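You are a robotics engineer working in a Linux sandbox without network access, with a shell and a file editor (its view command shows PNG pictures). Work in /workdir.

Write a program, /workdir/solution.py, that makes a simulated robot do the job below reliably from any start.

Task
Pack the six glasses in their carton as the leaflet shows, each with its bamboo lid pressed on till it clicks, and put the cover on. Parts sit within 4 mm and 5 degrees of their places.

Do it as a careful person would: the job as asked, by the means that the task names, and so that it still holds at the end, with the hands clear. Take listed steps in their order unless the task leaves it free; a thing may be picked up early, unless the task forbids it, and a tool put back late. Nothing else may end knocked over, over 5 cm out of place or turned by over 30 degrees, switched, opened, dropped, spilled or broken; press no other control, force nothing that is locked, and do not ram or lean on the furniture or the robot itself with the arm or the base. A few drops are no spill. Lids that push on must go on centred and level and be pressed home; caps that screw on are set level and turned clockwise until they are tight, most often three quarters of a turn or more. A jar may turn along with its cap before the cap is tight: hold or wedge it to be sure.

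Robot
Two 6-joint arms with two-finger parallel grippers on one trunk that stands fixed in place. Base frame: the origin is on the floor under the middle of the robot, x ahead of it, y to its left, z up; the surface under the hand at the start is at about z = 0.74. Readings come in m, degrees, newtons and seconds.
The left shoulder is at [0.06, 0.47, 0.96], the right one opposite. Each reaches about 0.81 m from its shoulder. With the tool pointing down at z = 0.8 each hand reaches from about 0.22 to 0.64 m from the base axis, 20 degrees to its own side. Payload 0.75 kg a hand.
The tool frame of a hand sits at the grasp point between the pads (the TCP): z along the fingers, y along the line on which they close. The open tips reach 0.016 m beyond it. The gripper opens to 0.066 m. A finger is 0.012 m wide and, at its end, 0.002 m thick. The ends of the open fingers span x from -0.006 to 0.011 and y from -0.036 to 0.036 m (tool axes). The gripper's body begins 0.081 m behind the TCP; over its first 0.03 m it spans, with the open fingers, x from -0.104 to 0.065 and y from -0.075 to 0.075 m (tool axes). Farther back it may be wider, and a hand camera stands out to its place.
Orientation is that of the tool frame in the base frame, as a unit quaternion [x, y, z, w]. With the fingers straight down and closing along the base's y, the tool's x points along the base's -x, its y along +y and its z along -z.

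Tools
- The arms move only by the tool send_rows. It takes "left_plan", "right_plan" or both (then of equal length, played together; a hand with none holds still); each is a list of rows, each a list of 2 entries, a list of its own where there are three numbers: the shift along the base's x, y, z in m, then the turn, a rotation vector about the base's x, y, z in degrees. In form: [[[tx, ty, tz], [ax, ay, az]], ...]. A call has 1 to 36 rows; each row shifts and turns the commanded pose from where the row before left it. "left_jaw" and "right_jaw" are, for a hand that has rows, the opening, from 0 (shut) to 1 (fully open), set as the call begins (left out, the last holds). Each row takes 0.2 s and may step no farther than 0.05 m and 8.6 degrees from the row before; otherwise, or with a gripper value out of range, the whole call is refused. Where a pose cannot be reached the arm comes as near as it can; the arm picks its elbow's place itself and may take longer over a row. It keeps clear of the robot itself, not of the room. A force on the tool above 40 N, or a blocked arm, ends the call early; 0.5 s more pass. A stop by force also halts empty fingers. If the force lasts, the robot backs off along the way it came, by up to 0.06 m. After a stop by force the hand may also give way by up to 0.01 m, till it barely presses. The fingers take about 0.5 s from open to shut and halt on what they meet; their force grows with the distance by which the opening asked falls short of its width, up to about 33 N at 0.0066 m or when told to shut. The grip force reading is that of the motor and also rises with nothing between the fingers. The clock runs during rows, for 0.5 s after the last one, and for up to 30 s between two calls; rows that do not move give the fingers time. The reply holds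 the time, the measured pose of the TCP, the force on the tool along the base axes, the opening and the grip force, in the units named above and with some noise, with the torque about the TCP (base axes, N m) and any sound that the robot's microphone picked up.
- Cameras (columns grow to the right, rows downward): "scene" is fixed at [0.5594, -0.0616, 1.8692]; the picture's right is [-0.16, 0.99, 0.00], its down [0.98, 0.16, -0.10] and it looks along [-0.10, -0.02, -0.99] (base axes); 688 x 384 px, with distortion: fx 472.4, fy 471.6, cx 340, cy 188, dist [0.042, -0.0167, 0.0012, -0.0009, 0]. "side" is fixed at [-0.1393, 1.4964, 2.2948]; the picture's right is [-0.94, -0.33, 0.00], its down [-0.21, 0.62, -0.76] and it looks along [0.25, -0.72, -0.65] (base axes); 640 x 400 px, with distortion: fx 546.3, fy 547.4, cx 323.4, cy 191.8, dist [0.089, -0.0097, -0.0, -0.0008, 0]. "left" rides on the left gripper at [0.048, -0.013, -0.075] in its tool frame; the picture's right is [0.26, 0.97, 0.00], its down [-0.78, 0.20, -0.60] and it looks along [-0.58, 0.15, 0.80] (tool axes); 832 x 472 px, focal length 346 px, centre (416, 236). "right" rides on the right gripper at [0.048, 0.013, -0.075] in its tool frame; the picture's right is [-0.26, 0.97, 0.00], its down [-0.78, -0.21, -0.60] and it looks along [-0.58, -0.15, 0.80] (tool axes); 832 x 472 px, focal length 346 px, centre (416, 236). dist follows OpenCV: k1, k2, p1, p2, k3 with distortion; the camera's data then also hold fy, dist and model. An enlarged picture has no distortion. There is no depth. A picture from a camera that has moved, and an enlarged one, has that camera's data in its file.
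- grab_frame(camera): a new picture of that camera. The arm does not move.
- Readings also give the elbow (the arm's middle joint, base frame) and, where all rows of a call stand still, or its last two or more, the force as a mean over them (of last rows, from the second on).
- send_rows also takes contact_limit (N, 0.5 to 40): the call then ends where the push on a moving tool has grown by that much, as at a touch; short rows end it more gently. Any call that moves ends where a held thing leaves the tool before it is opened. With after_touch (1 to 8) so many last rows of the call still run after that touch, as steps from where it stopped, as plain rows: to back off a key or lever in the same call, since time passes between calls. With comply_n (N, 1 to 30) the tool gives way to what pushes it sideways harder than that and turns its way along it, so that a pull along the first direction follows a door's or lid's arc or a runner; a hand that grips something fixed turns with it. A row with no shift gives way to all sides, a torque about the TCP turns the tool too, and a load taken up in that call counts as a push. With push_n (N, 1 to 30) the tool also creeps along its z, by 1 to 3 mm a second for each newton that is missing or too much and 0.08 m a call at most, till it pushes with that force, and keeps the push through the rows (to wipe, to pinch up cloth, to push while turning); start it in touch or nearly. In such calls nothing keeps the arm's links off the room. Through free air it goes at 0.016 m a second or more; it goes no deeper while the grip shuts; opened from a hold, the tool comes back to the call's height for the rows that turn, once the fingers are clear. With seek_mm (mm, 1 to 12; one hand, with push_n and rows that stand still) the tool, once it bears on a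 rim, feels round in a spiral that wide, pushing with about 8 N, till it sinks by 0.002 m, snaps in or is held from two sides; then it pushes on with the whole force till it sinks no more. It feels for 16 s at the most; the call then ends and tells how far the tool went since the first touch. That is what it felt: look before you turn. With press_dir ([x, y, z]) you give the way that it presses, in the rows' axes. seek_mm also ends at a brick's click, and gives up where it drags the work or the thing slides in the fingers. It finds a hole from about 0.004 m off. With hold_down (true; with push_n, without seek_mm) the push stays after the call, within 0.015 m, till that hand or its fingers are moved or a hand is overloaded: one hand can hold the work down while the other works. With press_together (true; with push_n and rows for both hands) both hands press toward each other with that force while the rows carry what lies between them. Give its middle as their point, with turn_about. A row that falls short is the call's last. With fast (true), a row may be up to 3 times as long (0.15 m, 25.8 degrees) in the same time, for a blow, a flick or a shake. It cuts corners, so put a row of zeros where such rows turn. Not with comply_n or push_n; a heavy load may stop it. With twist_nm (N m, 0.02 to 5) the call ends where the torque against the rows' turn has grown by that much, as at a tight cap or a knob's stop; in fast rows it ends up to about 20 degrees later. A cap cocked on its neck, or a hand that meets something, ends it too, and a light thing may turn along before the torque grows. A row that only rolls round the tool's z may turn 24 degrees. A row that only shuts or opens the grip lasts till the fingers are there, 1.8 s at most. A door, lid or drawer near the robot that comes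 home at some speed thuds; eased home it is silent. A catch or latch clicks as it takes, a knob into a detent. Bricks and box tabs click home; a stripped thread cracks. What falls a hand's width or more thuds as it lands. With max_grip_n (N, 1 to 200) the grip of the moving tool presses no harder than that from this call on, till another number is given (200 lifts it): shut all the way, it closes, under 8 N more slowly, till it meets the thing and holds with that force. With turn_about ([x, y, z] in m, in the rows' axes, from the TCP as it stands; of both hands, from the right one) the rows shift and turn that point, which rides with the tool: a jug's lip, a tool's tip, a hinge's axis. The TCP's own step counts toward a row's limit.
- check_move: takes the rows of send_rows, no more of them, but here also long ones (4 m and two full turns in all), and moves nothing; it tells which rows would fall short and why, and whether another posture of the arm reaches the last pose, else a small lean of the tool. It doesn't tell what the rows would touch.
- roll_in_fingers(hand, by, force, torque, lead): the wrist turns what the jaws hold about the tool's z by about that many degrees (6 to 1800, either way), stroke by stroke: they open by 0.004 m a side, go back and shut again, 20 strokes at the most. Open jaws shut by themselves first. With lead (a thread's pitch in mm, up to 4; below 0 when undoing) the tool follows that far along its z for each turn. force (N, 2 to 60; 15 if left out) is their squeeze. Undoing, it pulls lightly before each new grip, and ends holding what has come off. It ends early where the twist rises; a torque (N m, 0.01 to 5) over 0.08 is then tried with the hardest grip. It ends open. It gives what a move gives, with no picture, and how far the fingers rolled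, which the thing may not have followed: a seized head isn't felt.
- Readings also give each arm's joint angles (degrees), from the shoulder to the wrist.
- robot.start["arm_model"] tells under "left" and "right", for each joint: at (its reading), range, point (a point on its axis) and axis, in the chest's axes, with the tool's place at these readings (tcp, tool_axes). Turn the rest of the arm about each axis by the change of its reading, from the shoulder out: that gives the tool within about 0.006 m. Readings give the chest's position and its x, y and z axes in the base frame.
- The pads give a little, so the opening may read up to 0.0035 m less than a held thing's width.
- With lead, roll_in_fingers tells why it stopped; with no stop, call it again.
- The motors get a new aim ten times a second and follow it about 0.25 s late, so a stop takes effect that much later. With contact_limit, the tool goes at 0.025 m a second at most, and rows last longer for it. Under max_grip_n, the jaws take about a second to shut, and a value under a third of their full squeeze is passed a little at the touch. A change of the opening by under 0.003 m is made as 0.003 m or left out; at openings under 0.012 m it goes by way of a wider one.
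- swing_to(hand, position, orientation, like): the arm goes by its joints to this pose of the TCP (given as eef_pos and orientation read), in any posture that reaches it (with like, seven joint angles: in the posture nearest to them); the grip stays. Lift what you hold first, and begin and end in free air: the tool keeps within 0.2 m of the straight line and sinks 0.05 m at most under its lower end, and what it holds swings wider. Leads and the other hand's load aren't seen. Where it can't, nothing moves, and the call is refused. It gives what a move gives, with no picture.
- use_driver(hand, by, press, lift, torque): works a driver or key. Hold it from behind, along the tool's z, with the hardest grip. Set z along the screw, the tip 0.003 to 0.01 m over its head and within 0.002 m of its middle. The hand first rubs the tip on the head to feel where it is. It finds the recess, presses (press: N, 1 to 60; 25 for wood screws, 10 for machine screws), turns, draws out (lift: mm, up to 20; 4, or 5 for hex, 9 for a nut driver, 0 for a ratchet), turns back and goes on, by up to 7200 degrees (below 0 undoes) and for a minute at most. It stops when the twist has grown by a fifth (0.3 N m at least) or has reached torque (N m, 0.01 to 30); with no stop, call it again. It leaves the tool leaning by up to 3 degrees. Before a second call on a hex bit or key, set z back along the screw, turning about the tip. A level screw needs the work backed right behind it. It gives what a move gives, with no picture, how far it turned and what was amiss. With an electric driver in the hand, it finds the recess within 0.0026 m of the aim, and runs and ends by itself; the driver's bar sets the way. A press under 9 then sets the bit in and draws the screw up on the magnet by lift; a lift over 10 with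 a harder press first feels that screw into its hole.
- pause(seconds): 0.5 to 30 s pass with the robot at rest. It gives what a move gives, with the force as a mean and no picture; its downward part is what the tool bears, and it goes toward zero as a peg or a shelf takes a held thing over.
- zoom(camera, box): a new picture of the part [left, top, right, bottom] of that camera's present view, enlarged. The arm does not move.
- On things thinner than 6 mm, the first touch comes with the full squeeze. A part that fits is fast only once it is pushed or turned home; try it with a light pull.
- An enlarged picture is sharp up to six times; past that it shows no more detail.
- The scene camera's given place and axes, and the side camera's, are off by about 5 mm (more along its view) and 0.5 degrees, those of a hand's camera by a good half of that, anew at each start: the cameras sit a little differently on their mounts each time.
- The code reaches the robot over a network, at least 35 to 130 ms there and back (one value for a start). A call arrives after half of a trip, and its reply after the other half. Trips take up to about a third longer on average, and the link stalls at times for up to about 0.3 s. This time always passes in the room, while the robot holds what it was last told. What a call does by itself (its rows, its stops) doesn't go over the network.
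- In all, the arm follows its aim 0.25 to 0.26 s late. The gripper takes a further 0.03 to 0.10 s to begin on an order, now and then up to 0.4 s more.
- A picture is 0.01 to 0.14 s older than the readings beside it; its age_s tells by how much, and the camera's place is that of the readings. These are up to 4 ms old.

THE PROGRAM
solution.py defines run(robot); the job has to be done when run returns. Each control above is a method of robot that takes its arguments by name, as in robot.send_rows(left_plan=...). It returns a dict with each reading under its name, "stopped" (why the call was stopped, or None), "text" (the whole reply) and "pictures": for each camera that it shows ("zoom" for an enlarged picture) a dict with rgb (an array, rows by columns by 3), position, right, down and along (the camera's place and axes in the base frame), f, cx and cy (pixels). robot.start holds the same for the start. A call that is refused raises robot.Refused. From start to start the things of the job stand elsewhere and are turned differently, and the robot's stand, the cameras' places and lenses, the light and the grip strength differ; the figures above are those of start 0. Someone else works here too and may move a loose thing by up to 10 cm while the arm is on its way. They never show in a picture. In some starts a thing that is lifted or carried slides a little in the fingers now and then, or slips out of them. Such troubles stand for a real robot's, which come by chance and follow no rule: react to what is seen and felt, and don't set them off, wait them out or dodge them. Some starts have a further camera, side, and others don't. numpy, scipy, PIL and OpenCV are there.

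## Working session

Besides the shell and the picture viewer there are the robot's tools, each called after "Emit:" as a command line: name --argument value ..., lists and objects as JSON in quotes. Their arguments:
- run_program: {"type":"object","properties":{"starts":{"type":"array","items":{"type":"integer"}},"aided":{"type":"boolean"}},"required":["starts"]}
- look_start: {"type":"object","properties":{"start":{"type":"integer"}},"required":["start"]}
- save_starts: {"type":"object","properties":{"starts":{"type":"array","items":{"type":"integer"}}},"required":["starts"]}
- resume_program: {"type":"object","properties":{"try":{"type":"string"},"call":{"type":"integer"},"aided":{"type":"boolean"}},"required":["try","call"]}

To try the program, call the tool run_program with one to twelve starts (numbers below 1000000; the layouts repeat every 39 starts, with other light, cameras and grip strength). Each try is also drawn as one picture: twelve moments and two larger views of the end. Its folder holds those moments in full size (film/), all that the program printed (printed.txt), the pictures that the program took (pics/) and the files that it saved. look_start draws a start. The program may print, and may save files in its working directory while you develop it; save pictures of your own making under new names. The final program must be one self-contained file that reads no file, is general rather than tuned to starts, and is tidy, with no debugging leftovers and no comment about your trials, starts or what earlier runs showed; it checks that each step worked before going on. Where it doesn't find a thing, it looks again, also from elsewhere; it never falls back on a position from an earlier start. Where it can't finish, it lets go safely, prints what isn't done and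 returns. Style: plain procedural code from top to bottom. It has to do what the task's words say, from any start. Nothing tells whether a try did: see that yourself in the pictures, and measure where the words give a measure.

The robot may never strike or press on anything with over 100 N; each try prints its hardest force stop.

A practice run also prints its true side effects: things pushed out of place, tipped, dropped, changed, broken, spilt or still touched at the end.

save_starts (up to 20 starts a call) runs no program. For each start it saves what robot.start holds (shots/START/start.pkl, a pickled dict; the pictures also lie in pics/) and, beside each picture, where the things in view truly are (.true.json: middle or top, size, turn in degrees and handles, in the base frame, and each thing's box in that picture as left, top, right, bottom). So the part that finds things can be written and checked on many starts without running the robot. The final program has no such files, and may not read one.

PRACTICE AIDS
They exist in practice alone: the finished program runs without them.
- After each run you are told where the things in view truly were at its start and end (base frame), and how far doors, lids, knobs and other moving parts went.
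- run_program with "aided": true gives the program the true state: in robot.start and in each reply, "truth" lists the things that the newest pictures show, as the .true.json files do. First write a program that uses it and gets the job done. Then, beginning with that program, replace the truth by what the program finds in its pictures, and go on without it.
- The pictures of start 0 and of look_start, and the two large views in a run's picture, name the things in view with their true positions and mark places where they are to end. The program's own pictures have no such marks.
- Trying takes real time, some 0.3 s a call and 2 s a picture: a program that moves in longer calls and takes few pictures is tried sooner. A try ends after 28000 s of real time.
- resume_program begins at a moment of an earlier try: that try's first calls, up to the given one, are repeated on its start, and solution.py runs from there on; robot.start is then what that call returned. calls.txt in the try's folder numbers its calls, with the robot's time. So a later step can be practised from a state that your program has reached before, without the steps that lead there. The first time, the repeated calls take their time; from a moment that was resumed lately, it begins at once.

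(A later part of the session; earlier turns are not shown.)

```bash
cd /workdir; cat src/g_plan.py src/h_steps.py
```

```text
# ---------------------------------------------------------------- planning

JOINT_LOW = np.array([-170, -100, 22, -110, 12, -170])
JOINT_HIGH = np.array([170, 68, 170, 110, 122, 170])
BACK_OFF = 0.07                         # from this far back along the fingers a grip is approached
ALL_ROUND = range(-180, 180, 15)
LENGTHWISE = (0, 180)

# grips (point in mm, headings of the tool, width in mm); squeeze in N; heights in mm at which the thing
# meets a rim on its way down into its place
HANDLING = {
    "carton": dict(grips=[((x, 63, 64), LENGTHWISE, 30) for x in (-45, 0, 35)] + [((0, -78.75, 48), LENGTHWISE, 7.5)]
                   + [((x, 14, 48), (90, 270), 7.5) for x in (-96.75, 96.75)], squeeze=12, rims=()),
    "long divider": dict(grips=[((0, 0, 64), LENGTHWISE, 3)], squeeze=25, rims=(74, 51)),
    "short divider": dict(grips=[((x, 0, 65), LENGTHWISE, 3) for x in (-24, 24)], squeeze=25, rims=(80, 26)),
    "straw box": dict(grips=[((0, 0, 90), LENGTHWISE, 20)], squeeze=10, rims=(74,)),
    "brush tube": dict(grips=[((0, 0, 102), ALL_ROUND, 21)], squeeze=8, rims=(74,)),
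    "glass": dict(grips=[((0, 0, 93), ALL_ROUND, 56)], squeeze=15, rims=(80,)),
    "lid": dict(grips=[((0, 0, 15), ALL_ROUND, 55)], squeeze=10, rims=(9,)),
    "cover": dict(grips=[((0, 0, 96), LENGTHWISE, 16)], squeeze=25, rims=(70, 23)),
}


def ease(hand, tool):
    """Degrees left to the nearest joint limit or stretched posture."""
    joints = joints_for(hand, tool)
    return np.minimum(joints - JOINT_LOW, JOINT_HIGH - joints).min()


def backed(tool, distance=BACK_OFF):
    return tool @ pose(position=(0, 0, -distance))


def grip_pose(point, yaw, tilt):
    return tool_pose(point, yaw, tilt) @ pose(position=-PAD)


def held_by(hand):
    return next((name for name, thing in THINGS.items() if thing["parent"] == hand and thing["kind"] in KINDS), None)


def in_hand(name):
    return THINGS[name]["base"] @ offset(THINGS[name]["slot"])


def obstacles(ignore):
    """Bounding boxes and face planes, in the base frame, of all that could be in the way."""
    boxes, planes = [], []
    for frame, body in bodies(ignore):
        corners, normals = apply(frame, body["corners"]), body["planes"][:, :3] @ frame[:3, :3].T
        boxes.append([corners.min(0), corners.max(0)])
        planes.append(np.c_[normals, body["planes"][:, 3] - normals @ frame[:3, 3]])
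    return np.array(boxes), planes


def clearance(points, scene, enough=0.03):
    """How far the points are from the obstacles, up to enough; negative inside one."""
    boxes, planes = scene
    for index in np.flatnonzero(((boxes[:, 0] < points.max(0) + enough) & (boxes[:, 1] > points.min(0) - enough)).all(1)):
        near = points[((points > boxes[index, 0] - enough) & (points < boxes[index, 1] + enough)).all(1)]
        if len(near):
            enough = min(enough, (near @ planes[index][:, :3].T + planes[index][:, 3]).max(1).min())
    return enough


def lowest_way(hand, start, goal, points, scene, rise=0.0, drop=0.0):
    """Poses that go up by rise or more, across, and down to drop above the goal; None if there are none.

    The points ride with the tool and keep clear of the obstacles while it goes across.
    """
    for margin, step in ((0.02, 0.028), (0.008, 0.012)):
        for level in np.arange(min(start[2, 3] + rise, goal[2, 3] + drop), 1.2, 0.015):
            up, over = raised(start, max(rise, level - start[2, 3])), raised(goal, max(drop, level - goal[2, 3]))
            across = arc(hand, up, over, step)
            if (min(ease(hand, tool) for tool in [up] + across) > min(0, ease(hand, start)) - 4
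                    and all(clearance(apply(tool, points), scene, margin) >= margin for tool in [up] + across)):
                return (line(start, up, 0.018) * int(up[2, 3] > start[2, 3] + 0.001) + across
                        + line(over, raised(goal, drop), 0.018) * int(over[2, 3] > goal[2, 3] + drop + 0.001))
    return None


def plan_move(name, hands, targets, parent=None):
    """The best hand, grip and target for carrying a thing to one of the targets, or None.

    The targets are poses in the frame of parent, each with a bonus.
    """
    kind, frame = THINGS[name]["kind"], place(name)
    handling, shape = HANDLING[kind], THINGS[name]["shape"]
    drop = max(handling["rims"], default=0) * MM * bool(parent) + 0.022
    base = place(parent) if parent else np.eye(4)
    itself = obstacles(set(THINGS) - {name})
    options = []
    for hand in hands:
        scene = obstacles({name, *SIDE})

        @lru_cache(maxsize=None)
        def merit(key, opening, lift):
            tool = np.reshape(key, (4, 4))
            slack = min(ease(hand, tool), ease(hand, raised(tool, lift)) + 4, ease(hand, backed(tool))) / 20
            if slack <= 0:
                return slack
            space = (clearance(apply(tool, gripper_shape(opening)["points"]), scene, 0.012) - MM) / 0.008
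            return min(slack, space, 1) * (1 + 0.1 * min(slack, 2) + 0.1 * space)

        for point, yaws, width in handling["grips"]:
            wide, narrow = min(width + 16, 66), min(width + 6, 66)
            for tilt in (0, 10, 20, 30, 40, 50, 60):
                grips = [grip_pose(np.array(point) * MM, yaw, tilt) for yaw in yaws]
                for grip in grips:
                    taking = merit(tuple((frame @ grip).round(5).flat), wide, 0.04)
                    if taking <= 0 or clearance(apply(frame @ grip, gripper_shape(wide)["points"]), itself, 0.003) < 0.003:
                        continue
                    for target, bonus in targets:
                        leaving = merit(tuple((base @ target @ grip).round(5).flat), narrow, drop)
                        if leaving > 0:
                            score = min(taking, leaving) + 0.2 * (taking + leaving) - (tilt / 55) ** 2 + bonus
                            options.append((score, dict(hand=hand, grip=grip, target=target, parent=parent, tilt=tilt,
                                                        width=width * MM, wide=wide * MM, narrow=narrow * MM, drop=drop)))
    scene = obstacles({name, *SIDE})
    for score, plan in sorted(options, key=lambda option: -option[0])[:12]:
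        points = np.vstack([gripper_shape(plan["width"] / MM)["points"], apply(inverse(plan["grip"]), shape["points"])])
        if lowest_way(plan["hand"], frame @ plan["grip"], base @ plan["target"] @ plan["grip"], points, scene, 0.035, drop):
            trace("plan", name, plan["hand"], "tilt", plan["tilt"], "score %.2f" % score,  # DEV
                  "yaw %.0f" % (heading((frame @ plan["grip"])[:3, 1]) - 90),  # DEV
                  "to %.0f" % (heading((base @ plan["target"] @ plan["grip"])[:3, 1]) - 90))  # DEV
            return plan
    return None


def alike(kind, target, bonus=0.0):
    """The poses in which a thing of this kind looks as it does at the target."""
    return [(target @ pose(about_z(angle)), bonus) for angle in np.arange(0, 360, KINDS[kind]["period"] or 15)]


def view_pose(hand, point, yaw, tilt, distance):
    """The tool pose in which the hand's camera sees the point at this distance between the open fingers."""
    seen = THINGS[hand + " camera"]["base"][:3, 3] + distance * np.array([-0.44, 0, 0.9])
    return tool_pose(point, yaw, tilt) @ pose(position=-seen * [1, 0, 1])


def best_view(hand, point, yaw, tilt, distance):
    """The free and reachable view of the point that is most like the one asked for."""
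    scene = obstacles({hand})
    changes = [(a, b, c) for a in range(-4, 5) for b in range(-2, 4) for c in range(4)]
    for a, b, c in sorted(changes, key=np.linalg.norm):
        tool = view_pose(hand, point, yaw + 15 * a, tilt + 10 * b, distance + 0.04 * c)
        if ease(hand, tool) > 5 and clearance(apply(tool, gripper_shape(66)["points"]), scene, 0.05) >= 0.05:
            return tool
    raise Unfinished("no free place from which to look")


def packing_place():
    """Where both hands reach into the carton: between the trays at their near ends, the pockets to the right."""
    trays = sorted(names_of("tray"), key=lambda tray: place(tray)[1, 3])
    inner = []
    for tray, side in zip(trays, (1, -1)):
        corners = footprint(tray)[:, 0] * MM
        inner.append(corners[np.argmax(corners @ [-1, side])])
    ahead = np.mean([(heading(place(tray)[:3, 0]) + 45) % 90 - 45 for tray in trays])
    middle = pose(about_z(ahead + 180), [*np.mean(inner, 0), TABLE_Z]) @ pose(position=(-0.095, 0, 0))
    leeway = max(0, np.linalg.norm(inner[0] - inner[1]) / 2 - 0.105)
    return middle @ pose(position=(0, np.clip(middle[1, 3] - 0.01, -leeway, leeway), 0))


def free_spots(name):
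    """The best few places on a tray for setting a thing aside."""
    scene, spots = obstacles({name, "room", *SIDE, *names_of("tray")}), []
    for tray in names_of("tray"):
        for x in np.linspace(-0.13, 0.13, 14):
            for y in np.linspace(-0.11, 0.11, 12):
                spot = pose(place(name)[:3, :3], apply(place(tray), (x, y, TRAY_Z - TABLE_Z)))
                space = clearance(apply(spot, THINGS[name]["shape"]["points"][::5]), scene, 0.035)
                if space > 0.015 and apart(spot, place(name))[0] > 0.05:
                    spots.append((space - 0.02 * apart(spot, place(name))[0], spot))
    return [spot for _, spot in sorted(spots, key=lambda spot: -spot[0])[:12]]


# ---------------------------------------------------------------- looking

def snap(hand, names):
    """A picture from a hand's camera, enlarged where the named things fill only a part of it."""
    lens, camera = STATE["lens"][hand], place(hand + " camera")
    size = np.array(lens["rgb"].shape[1::-1])
    corners = np.vstack([apply(place(name), THINGS[name]["shape"]["corners"]) for name in names])
    pixels = np.clip(project(lens, camera, corners), 0, size)
    sharpest = np.linalg.norm(corners.mean(0) - camera[:3, 3]) / lens["f"] / (0.35 * MM)
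    scale = min(sharpest, *(size / (np.ptp(pixels, axis=0) + 40)))
    if scale > 1.25:
        first = np.clip((pixels.min(0) + pixels.max(0) - size / scale) / 2, 0, size - size / scale)
        picture = zoomed(hand, [*first, *(first + size / scale)])
    else:
        picture = dict(STATE["robot"].grab_frame(camera=hand)["pictures"][hand], camera=hand + " camera")
    note("picture", picture)  # DEV
    return picture


def look(hand, names):
    """Fits the named things to a new picture from this hand. Returns the names of those that it confirms."""
    picture = snap(hand, names)
    shares = [follow(name, picture) for name in names]
    trace(" look", hand, *["%s:%s" % (n, "-" if s is None else "%.2f" % s) for n, s in zip(names, shares)])  # DEV
    return [name for name, share in zip(names, shares) if share and share >= 0.55]


def go(hand, goal, rise=0.0, drop=0.0):
    """Takes a hand, with what it holds, round all obstacles to drop above the goal."""
    load = held_by(hand)
    points = THINGS[hand]["shape"]["points"]
    if load:
        points = np.vstack([points, apply(in_hand(load), THINGS[load]["shape"]["points"])])
    poses = lowest_way(hand, place(hand), goal, points, obstacles({hand, load}), rise, drop)
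    if poses is None:
        raise Unfinished(f"the {hand} hand has no free way")
    move(hand, poses)


def park(hand):
    rest = tool_pose([0.22, 0.72 * SIDE[hand], 1.08])
    if apart(place(hand), rest)[0] > 0.05:
        go(hand, rest)


def watch(hand):
    """Sets a hand's camera to look at the carton from the side of its own shoulder."""
    point = apply(place("carton"), (0, 0, 0.1))
    view = best_view(hand, point, heading(point - shoulder(hand)), 25, 0.35)
    if apart(view, place(hand))[0] > 0.03:
        set_jaw(hand, 0.066)
        go(hand, view)


def missing():
    return [name for kind in KINDS for name in names_of(kind) if not THINGS[name]["known"] and kind != "leaflet"]


def find_missing():
    """Searches with the fixed cameras, the arms out of their way, and then with the hands' cameras."""
    low, high = (0.2, -0.7), (0.85, 0.62)
    for hand in SIDE:
        if held_by(hand) is None:
            park(hand)
    for camera in ("scene", "side"):
        if missing() and camera in STATE["lens"]:
            search(wide_picture(camera, low, high), low, high)
    for x, y in ((0.4, 0.35), (0.4, 0.05), (0.62, 0.3), (0.4, 0.35)):
        for hand in SIDE:
            if missing():
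                point = np.array([x, y * SIDE[hand], 0.8])
                go(hand, best_view(hand, point, heading(point - shoulder(hand)), 0, 0.35))
                picture = dict(STATE["robot"].grab_frame(camera=hand)["pictures"][hand], camera=hand + " camera")
                search(picture, point[:2] - 0.2, point[:2] + 0.2)
                park(hand)
    if missing():
        raise Unfinished("cannot find: " + ", ".join(missing()))


def calibrate(hand):
    """Looks at the carton and its neighbours from several sides, which shows how the arm's readings are off."""
    for swing, tilt, distance in ((0, 10, 0.33), (40, 30, 0.27), (-40, 30, 0.27), (0, 0, 0.22)):
        point = apply(place("carton"), (0, 0, 0.06))
        go(hand, best_view(hand, point, heading(point - shoulder(hand)) + swing, tilt, distance))
        picture = dict(STATE["robot"].grab_frame(camera=hand)["pictures"][hand], camera=hand + " camera")
        note("picture", picture)  # DEV
        shares = [fit(name, picture) for name in (hand, "carton", "cover", "long divider", *names_of("lid"))]
        trace("calibrate", hand, *["-" if s is None else "%.2f" % s for s in shares])  # DEV


# ---------------------------------------------------------------- taking and putting

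def feet_error(name, target):
    """How far the foot of a thing is off its target pose: sideways and in height, at its worst corners."""
    corners = THINGS[name]["shape"]["corners"]
    feet = corners[corners[:, 2] < 2.5 * MM]
    error = apply(place(name), feet) - apply(target, feet)
    return np.linalg.norm(error[:, :2], axis=1).max(), error[:, 2].max()


def take(name, plan):
    """Grips a thing, looking at it on the way in."""
    hand, grip, expected = plan["hand"], plan["grip"], place(name)
    set_jaw(hand, 0.066)
    go(hand, backed(expected @ grip))
    for distance in (0.036, 0):
        if not look(hand, [name]) or apart(place(name), expected)[0] > 0.015:
            raise Mishap(f"the {name} is not where it was")
        if abs(STATE["reply"][hand + "_width"] - plan["wide"]) > 0.004 and distance == 0:
            set_jaw(hand, plan["wide"])
        for _ in range(4):
            glide(hand, backed(place(name) @ grip, distance))
            error = (inverse(backed(place(name) @ grip, distance)) @ place(hand))[:3, 3]
            if np.abs(error / (1.5, 1.2, 1.8)).max() < MM:
                break
    trace(" at grip", ((inverse(place(name) @ grip) @ place(hand))[:3, 3] / MM).round(1))  # DEV
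    snap(hand, [name])  # DEV
    width = set_jaw(hand, 0, HANDLING[THINGS[name]["kind"]]["squeeze"])
    trace(" width %.1f" % (width / MM), STATE["reply"][hand + "_grip_force"])  # DEV
    if not -4 * MM < width - plan["width"] < 2.5 * MM:
        let_go(hand, plan["wide"])
        raise Mishap(f"the {name} is not in the fingers")
    slip = inverse(place(hand)) @ place(name) @ grip
    reset(name, pose(turn(turn_vector(slip[:3, :3]) * [0, 1, 0]), slip[:3, 3] * [1, 0, 1]) @ inverse(grip), hand, 1)


def let_go(hand, opening):
    play(hand, [STATE["joints"][hand] + STATE["lead"][hand][:, 0]])
    set_jaw(hand, opening)
    glide(hand, backed(place(hand), 0.06))


def target_of(plan, height=0.0):
    return raised(place(plan["parent"]) @ plan["target"] if plan["parent"] else plan["target"], height)


def tool_for(name, plan, height):
    """The tool pose that holds the thing at this height over its target."""
    return target_of(plan, height) @ inverse(in_hand(name))


def inspect(name, plan):
    """Looks at a held thing, and where it goes, with both hands' cameras."""
    hand, around = plan["hand"], ["carton"] * bool(plan["parent"])
    doubt(name, 0.2)
    seen = look(hand, around + [name])
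    if around:
        seen += look(OTHER[hand], around + [name])
    trace("  off %.1f height %.1f lean %.1f" % (*np.array(feet_error(name, target_of(plan))) / MM, lean(place(name))),  # DEV
          STATE["reply"][hand + "_contact_force"], STATE["reply"][hand + "_width"],  # DEV
          "slip", (apply(in_hand(name) @ plan["grip"], PAD) - PAD) / MM,  # DEV
          np.degrees(turn_vector((in_hand(name) @ plan["grip"])[:3, :3])))  # DEV
    return seen


def line_up(name, plan, height, free):
    """Brings a held thing right over its target, at this height."""
    for _ in range(6 if free else 3):
        glide(plan["hand"], tool_for(name, plan, height), 0.006, free=free)
        if feet_error(name, target_of(plan))[0] < MM:
            inspect(name, plan)
            if feet_error(name, target_of(plan))[0] < 1.2 * MM:
                return


def lower(name, plan):
    """Lowers a held thing in stages past every rim. Where it is held up, it is lifted and lined up again."""
    rims = np.array(HANDLING[THINGS[name]["kind"]]["rims"]) * MM
    stages = [rims[0] + 5 * MM]
    while stages[-1] > 12 * MM:
        stages.append(max(stages[-1] - 13 * MM, 4 * MM, *(rim + 5 * MM for rim in rims if rim + 6 * MM < stages[-1])))
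    stage, blocked, setbacks = 0, False, 0
    while stage < len(stages):
        height = stages[stage]
        if blocked or np.isclose(rims + 5 * MM, height).any():
            line_up(name, plan, height, free=stage == 0)
        else:
            glide(plan["hand"], tool_for(name, plan, height), 0.005, free=False)
            if np.isclose(rims + 5 * MM, stages[stage - 1]).any():
                inspect(name, plan)
        blocked = feet_error(name, target_of(plan))[1] > height + 5 * MM
        stage, setbacks = max(0, stage - 1) if blocked else stage + 1, setbacks + blocked
        if blocked: trace("  blocked at", height, feet_error(name, target_of(plan)), STATE["reply"][plan["hand"] + "_contact_force"])  # DEV
        if setbacks > 10:
            raise Unfinished(f"the {name} does not go in")


def put(name, plan):
    """Carries a held thing to its target, sets it down and lets go."""
    hand, parent = plan["hand"], plan["parent"]
    glide(hand, raised(place(hand), 0.035), free=False)
    look(hand, [name])
    go(hand, tool_for(name, plan, 0), drop=plan["drop"])
    inspect(name, plan)
    if parent:
        lower(name, plan)
    else:
        glide(hand, tool_for(name, plan, 5 * MM))
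    for force in (2, 5, 10, 15) if parent else (1.5,):
        glide(hand, tool_for(name, plan, 0), 0.004, push=force, point=place(name)[:3, 3])
        trace("  push", force, np.array(feet_error(name, target_of(plan))) / MM, STATE["reply"][hand + "_contact_force"])  # DEV
        if feet_error(name, target_of(plan))[1] < 2 * MM:
            break
    inspect(name, plan)
    if parent:
        reset(name, inverse(place(parent)) @ place(name), parent, 1)
    else:
        reset(name, standing(name, place(name)), None, 2)
    let_go(hand, plan["narrow"])
    set_jaw(hand, 0.066)
    for eye in (hand, OTHER[hand]) if parent else (hand,):
        look(eye, ["carton"] * bool(parent) + [name])
    trace("placed", name, "off %.1f height %.1f lean %.1f" % (*np.array(feet_error(name, target_of(plan))) / MM, lean(place(name))))  # DEV


def carry(name, plan):
    """Makes a planned move. If the thing is not found or is lost, searches for it and returns False."""
    if plan["parent"]:
        watch(OTHER[plan["hand"]])
    else:
        park(OTHER[plan["hand"]])
    try:
        take(name, plan)
        put(name, plan)
        return True
    except Mishap as mishap:
        trace("MISHAP", mishap)  # DEV
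        if held_by(plan["hand"]):
            raise Unfinished(str(mishap))
    THINGS[name].update(parent=None, known=False)
    find_missing()
    return False


# ---------------------------------------------------------------- the job

def set_aside(name):
    for _ in range(3):
        targets = [option for spot in free_spots(name) for option in alike(THINGS[name]["kind"], spot)[::2]]
        plan = plan_move(name, SIDE, targets)
        if plan is None:
            break
        if carry(name, plan):
            return
    raise Unfinished(f"the {name} cannot be moved")


def bring_carton():
    """Clears the packing place and moves the carton there, in several goes where one grip will not do."""
    for _ in range(8):
        goal, now = packing_place(), place("carton")
        distance, angle = apart(now, goal)
        if distance < 0.012 and angle < 8:
            return
        for name in names_of("glass") + names_of("lid"):
            if cv2.pointPolygonTest(footprint("carton", goal), tuple(place(name)[:2, 3] / MM), True) > -60:
                set_aside(name)
        scene, targets = obstacles({"carton", "room", *SIDE}), []
        for share in (0, 0.5):
            for spin in range(-180, 180, 45):
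                target = pose(about_z(spin) @ goal[:3, :3], goal[:3, 3] + share * (now[:3, 3] - goal[:3, 3]))
                gain = (distance - apart(target, goal)[0]) / 0.05 + (angle - abs(spin)) / 45
                if clearance(apply(target, THINGS["carton"]["shape"]["points"]), scene, 0.008) >= 0.008 and gain > 0:
                    targets.append((target, gain + 2 * (share == spin == 0)))
        plan = plan_move("carton", SIDE, targets)
        if plan is None:
            break
        carry("carton", plan)
    raise Unfinished("the carton cannot be brought within reach of both hands")


def pack(kind, target, parent="carton"):
    """Puts one of the loose things of a kind at the target pose in the frame of parent, and returns its name."""
    for _ in range(5):
        loose = [name for name in names_of(kind) if THINGS[name]["parent"] is None]
        for name in sorted(loose, key=lambda name: place(name)[0, 3]):
            hands = sorted(SIDE, key=lambda hand: np.linalg.norm(place(name)[:3, 3] - shoulder(hand)))
            plan = plan_move(name, hands, alike(kind, target), parent)
            if plan:
                break
        if plan is None:
            set_aside(name)
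        elif carry(name, plan):
            return name
    raise Unfinished(f"the {kind} is not in its place")


def in_carton(x, y, z=4, yaw=0):
    return pose(about_z(yaw), np.array([x, y, z]) * MM)


CELLS = [(-63, 18), (-63, -45), (0, 18), (0, -45), (63, 18), (63, -45)]
```

```bash
cd /workdir; cat dev/devlog.py dev/m1.py dev/lib.py dev/ov.py dev/rp.py dev/c5.py
```

```text
import pickle, time, os
cv2.setNumThreads(1)
np.set_printoptions(precision=2,suppress=True,linewidth=200)
LOG=[]; TRACE=open('trace.txt','w')
class Counting:
    def __init__(s,robot,n=0): s.robot=robot; s.n=n; s.start=robot.start; s.Refused=robot.Refused
    def __getattr__(s,k):
        def f(**a):
            r=getattr(s.robot,k)(**a); s.n+=1
            return r
        return f
def trace(*a):
    print('%4d %5.0f'%(STATE['robot'].n,STATE['reply']['time']),*a,file=TRACE,flush=True)
def note(what,*a):
    if what=='call':
        LOG.append(('call',STATE['robot'].n,a[0],{k:v for k,v in a[1].items() if 'plan' not in k},{k:v for k,v in a[2].items() if k not in('pictures','truth')},{h:place(h) for h in SIDE},dict(STATE.get('command',{}))))
        extra=[k for k in a[2] if 'sound' in k and a[2][k]]
        if extra: trace('SOUND',*[a[2][k] for k in extra])
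    elif what=='picture':
        p={k:v for k,v in a[0].items() if k not in('log','rgb')}
        p['png']=cv2.imencode('.png',a[0]['rgb'],[cv2.IMWRITE_PNG_COMPRESSION,1])[1] if 'position' not in p else None
        LOG.append(('pic',STATE['robot'].n,p,snapshot()))
def snapshot():
    S={k:(v.copy() if hasattr(v,'copy') else v) for k,v in STATE.items() if k not in('robot','lens','reply')}
    S['reply']={k:v for k,v in STATE['reply'].items() if k not in('pictures','text','arm_model')}
    import copy
    return copy.deepcopy((S,{n:{k:v for k,v in t.items() if k!='shape'} for n,t in THINGS.items()}))
def checkpoint(label):
    pickle.dump((STATE['robot'].n,snapshot(),STATE['lens']),open(f'ck_{label}.pkl','wb')); trace('=====',label)
def restore(snap,lens):
    import copy
    S,T=copy.deepcopy(snap); STATE.update(S); STATE['lens']=lens; THINGS.clear(); THINGS.update(T)
    for n,t in T.items(): t['shape']=KINDS[t['kind']]['shape'] if t['kind'] in KINDS else room_shape(200) if n=='room' else gripper_shape(round(S['reply'][n+'_width']/MM*2)/2) if n in SIDE else None
def save(): pickle.dump((STATE.get('lens'),LOG),open('log.pkl','wb'))
def run(robot):
    robot=Counting(robot)
    steps=[('survey',find_missing),('calibrate',lambda:[(calibrate(h),park(h)) for h in SIDE]),('carton',bring_carton),
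      ('long',lambda:pack('long divider',in_carton(0,-13.5)))]
    steps+=[(f'short{i}',lambda x=x:pack('short divider',in_carton(x,-13.5,yaw=90))) for i,x in enumerate((-31.5,31.5))]
    steps+=[('straw',lambda:pack('straw box',in_carton(-14.5,63))),('tube',lambda:pack('brush tube',in_carton(80,63)))]
    steps+=[(f'glass{i}',lambda c=c:STATE.setdefault('packed',[]).append(pack('glass',in_carton(*c)))) for i,c in enumerate(CELLS)]
    steps+=[(f'lid{i}',lambda i=i:lid_step(STATE['packed'][i])) for i in range(6)]
    steps+=[('cover',lambda:pack('cover',in_carton(0,0,55))),('park',lambda:[park(h) for h in SIDE])]
    if RESUME:
        n,snap_,lens=pickle.load(open(f'/workdir/runs/{RESUME[0]}/ck_{RESUME[1]}.pkl','rb')); robot.n=n; STATE['robot']=robot; restore(snap_,lens)
        steps=steps[[l for l,_ in steps].index(RESUME[1]):]
    else:
        start_filter(robot); start_servo()
    try:
        for label,step in steps:
            checkpoint(label)
            if label==STOP: break
            step()
    except Unfinished as e: print('UNFINISHED',label,e); trace('UNFINISHED',e)
    finally: save(); print('cpu %.0f'%time.process_time(),'calls',robot.n)
import glob,pickle,sys,time,types,os
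for f in sorted(glob.glob('/workdir/src/[a-z]_*.py')): exec(compile(open(f).read(),f,'exec'))
np.set_printoptions(precision=3,suppress=True,linewidth=190)
def load(d): return pickle.load(open(d+'/log.pkl','rb'))
KN={'six-cell carton':'carton','carton cover':'cover','small can glass':'glass','small bamboo lid':'lid'}
def true_pose(t): return pose(about_z(t['yaw']),[*t['centre'][:2],t['foot_top_z'][0]])
def from_truth(st,sig=None):
    n={}
    for t in st['truth']:
        k=KN.get(t['name'],t['name']); n[k]=n.get(k,0)+1
        add_thing(k if KINDS[k]['count']==1 else f'{k} {n[k]}',k,true_pose(t),spread((.4,.4,.05),(.02,.02,.4)) if sig is None else sig)
def draw(picture,names,sc=1,gamma=1):
    im=cv2.resize((255*(picture['rgb'][:,:,::-1]/255.)**gamma).astype(np.uint8),None,fx=sc,fy=sc,interpolation=cv2.INTER_CUBIC)
    for name in names:
        X,u,n,s=expected_edges(name,picture)
        if len(X)==0: continue
        rw=int(picture['f']/np.linalg.norm(X[0]-place(picture['camera'])[:3,3])*1.3*MM+1.5) if THINGS[name]['kind']=='glass' else 0
        wh,w=seen_edges(picture,u,n,s,4,rw); ok=(w*(np.abs(wh)<1.2)).max(1)>0.3
        for p,o in zip(u,ok): cv2.circle(im,tuple(np.round(((p+0.5)*sc-0.5)*8).astype(int)),6,(0,255,0) if o else (0,0,255),-1,cv2.LINE_AA,3)
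    return im
def tile(ims,cols,out='/workdir/v/a.png',sc=1):
    h=max(i.shape[0] for i in ims); w=max(i.shape[1] for i in ims); rows=(len(ims)+cols-1)//cols
    S=np.zeros((rows*h,cols*w,3),np.uint8)
    for k,i in enumerate(ims): r,c=divmod(k,cols); S[r*h:r*h+i.shape[0],c*w:c*w+i.shape[1]]=i
    cv2.imwrite(out,S if sc==1 else cv2.resize(S,None,fx=sc,fy=sc,interpolation=cv2.INTER_AREA))
def note(*a): pass
def trace(*a): print(*a)
_dl=open('/workdir/dev/devlog.py').read(); exec(_dl[_dl.index('def restore'):_dl.index('def save')])
def run_dir(d):
    g=glob.glob(f'/workdir/runs/{d}'); return g[0]
def get_pic(d,n,_c={}):
    if d not in _c: _c.clear(); _c[d]=load(run_dir(d))
    lens,L=_c[d]; e=[e for e in L if e[0]=='pic' and e[1]==n][0]; restore(e[3],lens); p=dict(e[2])
    p['rgb']=cv2.imdecode(p['png'],1) if p['png'] is not None else cv2.imread(pic_file(d,n))[:,:,::-1].copy()
    return p
def get_ck(d,label):
    n,snap_,lens=pickle.load(open(f'{run_dir(d)}/ck_{label}.pkl','rb')); restore(snap_,lens)
def pic_file(d,n):
    C=[int(l.split()[0]) for l in open(run_dir(d)+'/calls.txt') if l.split()[-1] in('zoom','grab_frame')]
    F=sorted([f for f in glob.glob(run_dir(d)+'/pics/*.png') if not os.path.basename(f).startswith('000')],key=lambda f:int(os.path.basename(f).split('_')[0]))
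    return F[C.index(n)-len(C)]
def scatter(x,y,title='',w=400,h=300,c=None):
    im=np.full((h,w,3),255,np.uint8); x=np.array(x,float); y=np.array(y,float)
    lo=np.array([x.min(),y.min()]); sp=np.array([np.ptp(x),np.ptp(y)])+1e-9
    f=lambda a,b:(int(10+(a-lo[0])/sp[0]*(w-20)),int(h-20-(b-lo[1])/sp[1]*(h-40)))
    cv2.line(im,f(0,lo[1]),f(0,lo[1]+sp[1]),(200,200,200)); cv2.line(im,f(lo[0],0),f(lo[0]+sp[0],0),(200,200,200))
    for i,(a,b) in enumerate(zip(x,y)): cv2.circle(im,f(a,b),2,(200,0,0) if c is None or not c[i] else (0,0,220),-1)
    cv2.putText(im,f'{title} x {lo[0]:.2f}..{lo[0]+sp[0]:.2f} y {lo[1]:.2f}..{lo[1]+sp[1]:.2f}',(3,13),0,0.45,(0,0,0)); return im
from lib import *
# ov.py run names n1 n2 ... : overlay after refit ; env RAW=1 no overlay, SC scale, COLS
d=sys.argv[1]; names=sys.argv[2].split(','); ims=[]
for n in sys.argv[3:]:
    p=get_pic(d,int(n)); r=[]
    if not os.environ.get('PRE'):
        for k in names: r.append(follow(k,p))
    im=draw(p,[] if os.environ.get('RAW') else names,gamma=float(os.environ.get('G',0.8)))
    cv2.putText(im,n+' '+' '.join('%.2f'%(x or 0) for x in r),(5,22),0,0.7,(0,255,255),2); ims.append(im)
tile(ims,int(os.environ.get('COLS',2)),sc=float(os.environ.get('SC',0.8)))
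from lib import *
# replay: run name first last [others]
d,name,a,b=sys.argv[1],sys.argv[2],int(sys.argv[3]),int(sys.argv[4])
p=get_pic(d,a); lens,L=load(run_dir(d)); t=THINGS[name]; reset(name,t['base'],t['parent'],0.7); base=t['base'].copy()
for e in L:
    if not a<=e[1]<=b: continue
    if e[0]=='call': take_readings(e[4])
    else:
        keep=dict(STATE),{n:dict(t) for n,t in THINGS.items()}; p=get_pic(d,e[1]); STATE.update(keep[0]); THINGS.update(keep[1])
        c=follow('carton',p); doubt(name,0.15); s=follow(name,p); lf=STATE['last fit']
        dl=in_hand(name)@inverse(base); print(e[1],p['camera'],c and round(c,2),s and round(s,2),'n %d sur %.1f'%(lf[0],lf[2]),'pad shift',(apply(dl,PAD)-PAD)*1e3,'rot',np.degrees(turn_vector(dl[:3,:3])))
from c4 import *
import c4
def setup(s):
    st,T,F=world(s)
    L=np.array([t['centre'][:2] for t in T if 'lid' in t['name']]); G=np.array([t['centre'][:2] for t in T if 'glass' in t['name']])
    ontray=[t for t in T if t['foot_top_z'][0]>0.744]
    Gt=np.array([t['centre'][:2] for t in ontray if 'glass' in t['name']])@F[:2,:2]
    c=np.array([Gt[:,0].min()-0.043,(Gt[:,1].min()+Gt[:,1].max())/2])
    add_thing('tray 2','tray',pose(F,F@[*c,0.74]),spread(1,1))
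    n=len(L)
    for y in (-0.095,0,0.095):
        if n<6: n+=1; add_thing(f'lid {n}','lid',pose(F,F@[c[0]-0.126,c[1]+y,0.745]),spread(1,1))
    add_thing('leaflet','leaflet',pose(F@about_z(-90),F@[c[0]+0.29,c[1]-0.36,0.74]),spread(1,1))
    return missing()
if __name__=='__main__':
    import lib
    G=lib.__dict__
    OUT=[]
    def carry(name,plan):
        T=(place(plan['parent']) if plan['parent'] else np.eye(4))@plan['target']
        add_thing(name,THINGS[name]['kind'],plan['target'],spread(1,1),plan['parent']); return True
    G['carry']=carry
    G['trace']=lambda *a: OUT.append(a[1][:2]+a[2][0].upper()+str(a[4])+'/'+a[5][6:9])
    for s in map(int,sys.argv[1:]):
        OUT.clear(); t=time.time(); m=setup(s)
        try:
            bring_carton(); OUT.append('|')
            pack('long divider',in_carton(0,-13.5))
            for x in (-31.5,31.5): pack('short divider',in_carton(x,-13.5,yaw=90))
            pack('straw box',in_carton(-14.5,63)); pack('brush tube',in_carton(80,63))
            gs=[pack('glass',in_carton(*c)) for c in CELLS]
            for g in gs: pack('lid',pose(position=(0,0,0.103)),g)
            pack('cover',in_carton(0,0,55))
        except Unfinished as e: OUT.append('FAIL '+str(e))
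        print(s,m or '',packing_place()[:2,3].round(2),'%.0fs'%(time.time()-t),*OUT,flush=True)
```

```bash
cd /workdir; grep -n "=====" runs/016_start0/trace.txt; sed -n '/===== short0/,$p' runs/016_start0/trace.txt | cut -c1-220 | head -120
```

```text
1:   0     0 ===== survey
12:  13    13 ===== calibrate
21:  31    75 ===== carton
35:  52   105 ===== long
64:  94   159 ===== short0
90: 134   213 ===== short1
  94   159 ===== short0
  94   159 plan short divider 1 right tilt 0 score 1.77 yaw -270 to -89
  97   165  look right short divider 1:0.87
  99   168  look right short divider 1:0.87
 101   172  at grip [ 1.4 -0.3  0.4]
 103   173  width 2.0 26.7
 105   175  look right short divider 1:0.99
 108   185  look right carton:0.96 short divider 1:0.66
 109   185  look left carton:0.92 short divider 1:0.80
 109   185   off 0.8 height 98.2 lean 0.3 [0.9, 0.5, -0.3] 0.002 slip [-1.32  0.11 -1.44] [ 0.09 -0.07 -0.02]
 111   187  look right carton:0.96 short divider 1:0.64
 112   187  look left carton:0.94 short divider 1:0.70
 112   187   off 0.3 height 84.4 lean 0.1 [2.4, 1.8, 0.3] 0.002 slip [-1.28  0.12 -1.3 ] [ 0.08 -0.08 -0.02]
 114   190  look right carton:0.97 short divider 1:0.62
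 115   190  look left carton:0.94 short divider 1:0.57
 115   190   off 1.3 height 72.4 lean 0.2 [-0.9, -0.1, -0.2] 0.002 slip [-1.3   0.11 -1.18] [ 0.07 -0.13 -0.02]
 123   202  look right carton:1.00 short divider 1:0.70
 124   202  look left carton:0.92 short divider 1:0.85
 124   202   off 0.5 height 18.5 lean 0.2 [1.2, 2.1, -1.0] 0.002 slip [-1.27  0.1  -1.12] [ 0.07 -0.02  0.01]
 126   206   push 2 [0.58 1.29] [0.9, 0.8, 3.4]
 127   206  look right carton:- short divider 1:0.87
 128   206  look left carton:0.91 short divider 1:0.97
 128   206   off 0.7 height 1.2 lean 0.2 [0.9, 0.8, 3.4] 0.002 slip [-1.12  0.09 -1.09] [ 0.05 -0.03  0.02]
 133   213  look right carton:1.00 short divider 1:0.96
 134   213  look left carton:0.95 short divider 1:0.97
 134   213 placed short divider 1 off 0.6 height 1.8 lean 0.3
 134   213 ===== short1
 134   213 plan short divider 2 right tilt 10 score 1.78 yaw -90 to -270
 137   217  look right short divider 2:0.95
 140   221  look right short divider 2:0.90
 142   224  at grip [ 1.   0.4 -0.2]
 144   226  width 2.0 26.1
 146   228  look right short divider 2:0.88
 149   238    shifted short divider 2 0.61
 149   238  look right carton:0.98 short divider 2:0.85
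 150   238  look left carton:0.95 short divider 2:0.94
 150   238   off 3.8 height 102.1 lean 0.1 [0.7, 0.4, 0.1] 0.002 slip [-5.3   0.49 -1.42] [ 0.18 -0.17  0.07]
 153   242  look right carton:0.98 short divider 2:0.81
 154   242  look left carton:0.96 short divider 2:0.86
 154   242   off 1.0 height 85.0 lean 0.1 [0.0, -0.1, -0.3] 0.002 slip [-5.27  0.53 -1.73] [ 0.21 -0.32  0.  ]
 156   244  look right carton:0.99 short divider 2:0.93
 157   244    shifted short divider 2 0.76
 157   244  look left carton:0.95 short divider 2:0.90
 157   244   off 3.3 height 76.0 lean 2.0 [-0.2, 0.6, 4.9] 0.002 slip [-2.6   0.41 -1.53] [ 0.14  2.29 -0.02]
 158   246   blocked at 0.05900000000000001 (np.float64(0.008815360250381423), np.float64(0.06883653647859578)) [1.1, 3.4, 6.7]
 162   253   blocked at 0.05900000000000001 (np.float64(0.0046318306383995875), np.float64(0.06467132149618915)) [-0.3, 2.4, 4.5]
 165   256    shifted carton 0.70
 165   256  look right carton:0.98 short divider 2:0.17
 166   256  look left carton:0.92 short divider 2:0.18
 166   256   off 3.7 height 69.3 lean 0.4 [-0.6, -0.2, -0.9] 0.002 slip [-2.6   0.42 -1.49] [ 0.14  2.3  -0.03]
 169   262   blocked at 0.04600000000000001 (np.float64(0.010291659223868576), np.float64(0.0600814648968967)) [-0.8, 1.7, 9.2]
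 173   268   blocked at 0.04600000000000001 (np.float64(0.006669506825414194), np.float64(0.05776797418929058)) [1.0, 0.5, 11.5]
 177   274   blocked at 0.04600000000000001 (np.float64(0.005610372291995829), np.float64(0.05566220143311862)) [-2.9, -3.8, 13.7]
 181   279    shifted carton 0.18
 181   279  look right carton:0.98 short divider 2:0.16
 182   279  look left carton:0.92 short divider 2:0.16
 182   279   off 14.4 height 57.1 lean 0.1 [-0.5, -0.2, -0.7] 0.002 slip [-2.58  0.43 -1.46] [ 0.14  2.31 -0.03]
 183   282   blocked at 0.04600000000000001 (np.float64(0.011613464321982165), np.float64(0.0579240030328555)) [0.3, 3.0, 11.7]
 187   286    shifted carton 0.00
 187   286  look right carton:0.97 short divider 2:0.17
 188   286  look left carton:0.88 short divider 2:0.18
 188   286   off 10.9 height 58.5 lean 0.3 [0.7, 0.9, -0.7] 0.002 slip [-2.58  0.44 -1.45] [ 0.14  2.31 -0.03]
 189   288   blocked at 0.04600000000000001 (np.float64(0.011956970065829905), np.float64(0.058499522739500764)) [-0.3, 3.3, 9.0]
 192   292    shifted carton 0.00
 192   292  look right carton:0.96 short divider 2:0.20
 193   292  look left carton:0.90 short divider 2:0.12
 193   292   off 9.4 height 58.9 lean 0.3 [1.5, 1.8, 0.6] 0.002 slip [-2.58  0.44 -1.45] [ 0.14  2.31 -0.03]
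 195   296   blocked at 0.04600000000000001 (np.float64(0.0075575585743099805), np.float64(0.05945377232847693)) [-3.1, -2.5, 16.5]
 199   302   blocked at 0.04600000000000001 (np.float64(0.006465382819237388), np.float64(0.057386407514634974)) [-4.3, -3.6, 12.7]
 203   309   blocked at 0.04600000000000001 (np.float64(0.00630144565651553), np.float64(0.05626750560821159)) [-2.4, -2.0, 10.5]
 206   312    shifted carton 0.63
 206   312  look right carton:0.95 short divider 2:0.19
 207   312  look left carton:0.91 short divider 2:0.19
 207   312   off 10.7 height 57.6 lean 0.1 [0.3, 0.9, 0.8] 0.002 slip [-2.59  0.44 -1.45] [ 0.14  2.31 -0.03]
 209   316   blocked at 0.04600000000000001 (np.float64(0.006857325947174229), np.float64(0.05829501410599991)) [-3.0, -2.9, 15.6]
 209   316 UNFINISHED the short divider 2 does not go in
```

```bash
cd /workdir; sed -n '/===== glass0/,$p' runs/016_start7/trace.txt | cut -c1-200 | head -40; echo; sed -n '/===== glass0/,$p' runs/016_start28/trace.txt | cut -c1-220 | head -80
```

```text
 270   405 ===== glass0
 270   405 plan glass 6 left tilt 10 score 1.00 yaw -90 to -60
 275   418  look left glass 6:0.47
 275   418 MISHAP the glass 6 is not where it was
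 287   429 glass 0.80+0.92 0.89+0.00 0.89+0.00
 287   429 plan glass 6 left tilt 10 score 1.00 yaw -90 to -60
 292   442  look left glass 6:0.46
 292   442 MISHAP the glass 6 is not where it was
 304   453 glass 0.80+0.92 0.90+0.00 0.90+0.00
 304   453 plan glass 6 left tilt 10 score 1.00 yaw -90 to -60
 309   466  look left glass 6:0.47
 309   466 MISHAP the glass 6 is not where it was
 321   477 glass 0.79+0.92 0.90+0.00 0.89+0.00
 321   477 plan glass 6 left tilt 10 score 1.00 yaw -90 to -60
 326   490  look left glass 6:0.46
 326   490 MISHAP the glass 6 is not where it was
 338   501 glass 0.81+0.92 0.89+0.00 0.89+0.00
 338   501 plan glass 6 left tilt 10 score 1.00 yaw -90 to -60
 343   514  look left glass 6:0.48
 343   514 MISHAP the glass 6 is not where it was
 355   525 glass 0.81+0.92 0.90+0.00 0.89+0.00
 355   525 UNFINISHED the glass is not in its place

 305   458 ===== glass0
 305   458 plan glass 3 left tilt 10 score 0.96 yaw -105 to -61
 310   471  look left glass 3:0.66
 312   473  look left glass 3:0.64
 313   476  at grip [ 1.  -0.1 -0.7]
 315   478  width 55.3 13.2
 317   480  look left glass 3:0.56
 320   489    shifted glass 3 0.56
 320   489  look left carton:0.51 glass 3:0.69
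 321   489  look right carton:0.80 glass 3:0.28
 321   489   off 2.2 height 97.3 lean 1.5 [-2.3, 3.9, -2.6] 0.0553 slip [-1.91  0.23  2.54] [ 0.24 -2.   -0.04]
 325   494  look left carton:0.51 glass 3:0.57
 326   494  look right carton:0.81 glass 3:0.31
 326   494   off 1.2 height 88.4 lean 0.9 [-0.2, 1.4, 0.1] 0.0553 slip [-2.15  0.28  1.84] [ 0.19 -2.72 -0.03]
 328   497  look left carton:0.57 glass 3:0.32
 329   497  look right carton:0.85 glass 3:0.41
 329   497   off 1.9 height 74.7 lean 0.6 [-4.7, 5.6, -2.6] 0.0553 slip [-2.15  0.28  1.84] [ 0.19 -2.72 -0.03]
 330   500   blocked at 0.05900000000000001 (np.float64(0.005506428620050018), np.float64(0.07183401076799212)) [-3.3, 4.5, 2.1]
 334   504  look left carton:0.59 glass 3:0.33
 335   504  look right carton:0.84 glass 3:0.36
 335   504   off 1.2 height 74.5 lean 0.4 [-4.0, 5.9, -1.9] 0.0551 slip [-2.15  0.28  1.85] [ 0.19 -2.73 -0.03]
 341   517   push 2 [ 1.01 -0.92] [0.1, 0.4, 0.9]
 342   517  look left carton:0.91 glass 3:0.40
 343   517  look right carton:0.84 glass 3:0.65
 343   517   off 1.8 height 1.9 lean 0.6 [0.1, 0.4, 0.9] 0.0547 slip [-1.63  0.35  0.95] [ 0.22 -2.85 -0.04]
 348   524  look left carton:0.82 glass 3:0.70
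 349   524  look right carton:0.86 glass 3:0.46
 349   524 placed glass 3 off 2.7 height 1.9 lean 0.6
 349   524 ===== glass1
 349   524 plan glass 5 left tilt 0 score 1.18 yaw -135 to 59
 352   530  look left glass 5:0.89
 355   534  look left glass 5:0.71
 356   536  at grip [ 0.8  0.2 -0. ]
 358   538  width 55.6 13.3
 360   540  look left glass 5:0.54
 363   551  look left carton:0.75 glass 5:0.55
 364   551  look right carton:0.81 glass 5:0.12
 364   551   off 0.7 height 94.3 lean 0.5 [-0.5, 0.4, -1.8] 0.0553 slip [-0.77  0.    0.17] [-0.   -0.22 -0.  ]
 367   555  look left carton:0.80 glass 5:0.54
 368   555  look right carton:0.78 glass 5:0.19
 368   555   off 0.7 height 83.8 lean 0.2 [0.8, -2.0, -1.6] 0.0553 slip [-0.77  0.    0.17] [-0.   -0.22 -0.  ]
 370   557  look left carton:0.79 glass 5:0.53
 371   557  look right carton:0.81 glass 5:0.21
 371   557   off 0.9 height 71.0 lean 0.2 [0.1, -0.2, -2.6] 0.0553 slip [-0.77  0.    0.17] [-0.   -0.22 -0.  ]
 375   566   blocked at 0.020000000000000014 (np.float64(0.0020066124975358633), np.float64(0.025376090742429303)) [2.4, -3.0, -0.6]
 379   573   blocked at 0.020000000000000014 (np.float64(0.0024916419795511526), np.float64(0.025612422467164886)) [1.8, -3.2, -1.1]
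 382   576  look left carton:0.82 glass 5:0.51
 383   576  look right carton:0.83 glass 5:0.27
 383   576   off 0.8 height 36.3 lean 0.3 [-0.8, 0.9, -1.2] 0.0553 slip [-0.77  0.    0.17] [-0.   -0.22 -0.  ]
 386   583   push 2 [0.64 1.48] [-1.6, 2.6, -1.5]
 387   583  look left carton:0.72 glass 5:0.56
 388   583  look right carton:0.82 glass 5:0.34
 388   583   off 2.3 height 1.6 lean 1.0 [-1.6, 2.6, -1.5] 0.0553 slip [-1.25  0.12  0.49] [ 0.03 -1.04 -0.  ]
 393   589  look left carton:0.80 glass 5:0.80
 394   589  look right carton:0.83 glass 5:0.26
 394   589 placed glass 5 off 2.2 height 1.4 lean 0.9
 394   589 ===== glass2
```

```bash
cd /workdir/dev; PRE=1 SC=0.9 python3 ov.py 016_start0 "short divider 2,carton" 146 149 150 154 156 157
```

```text
(no output)
```

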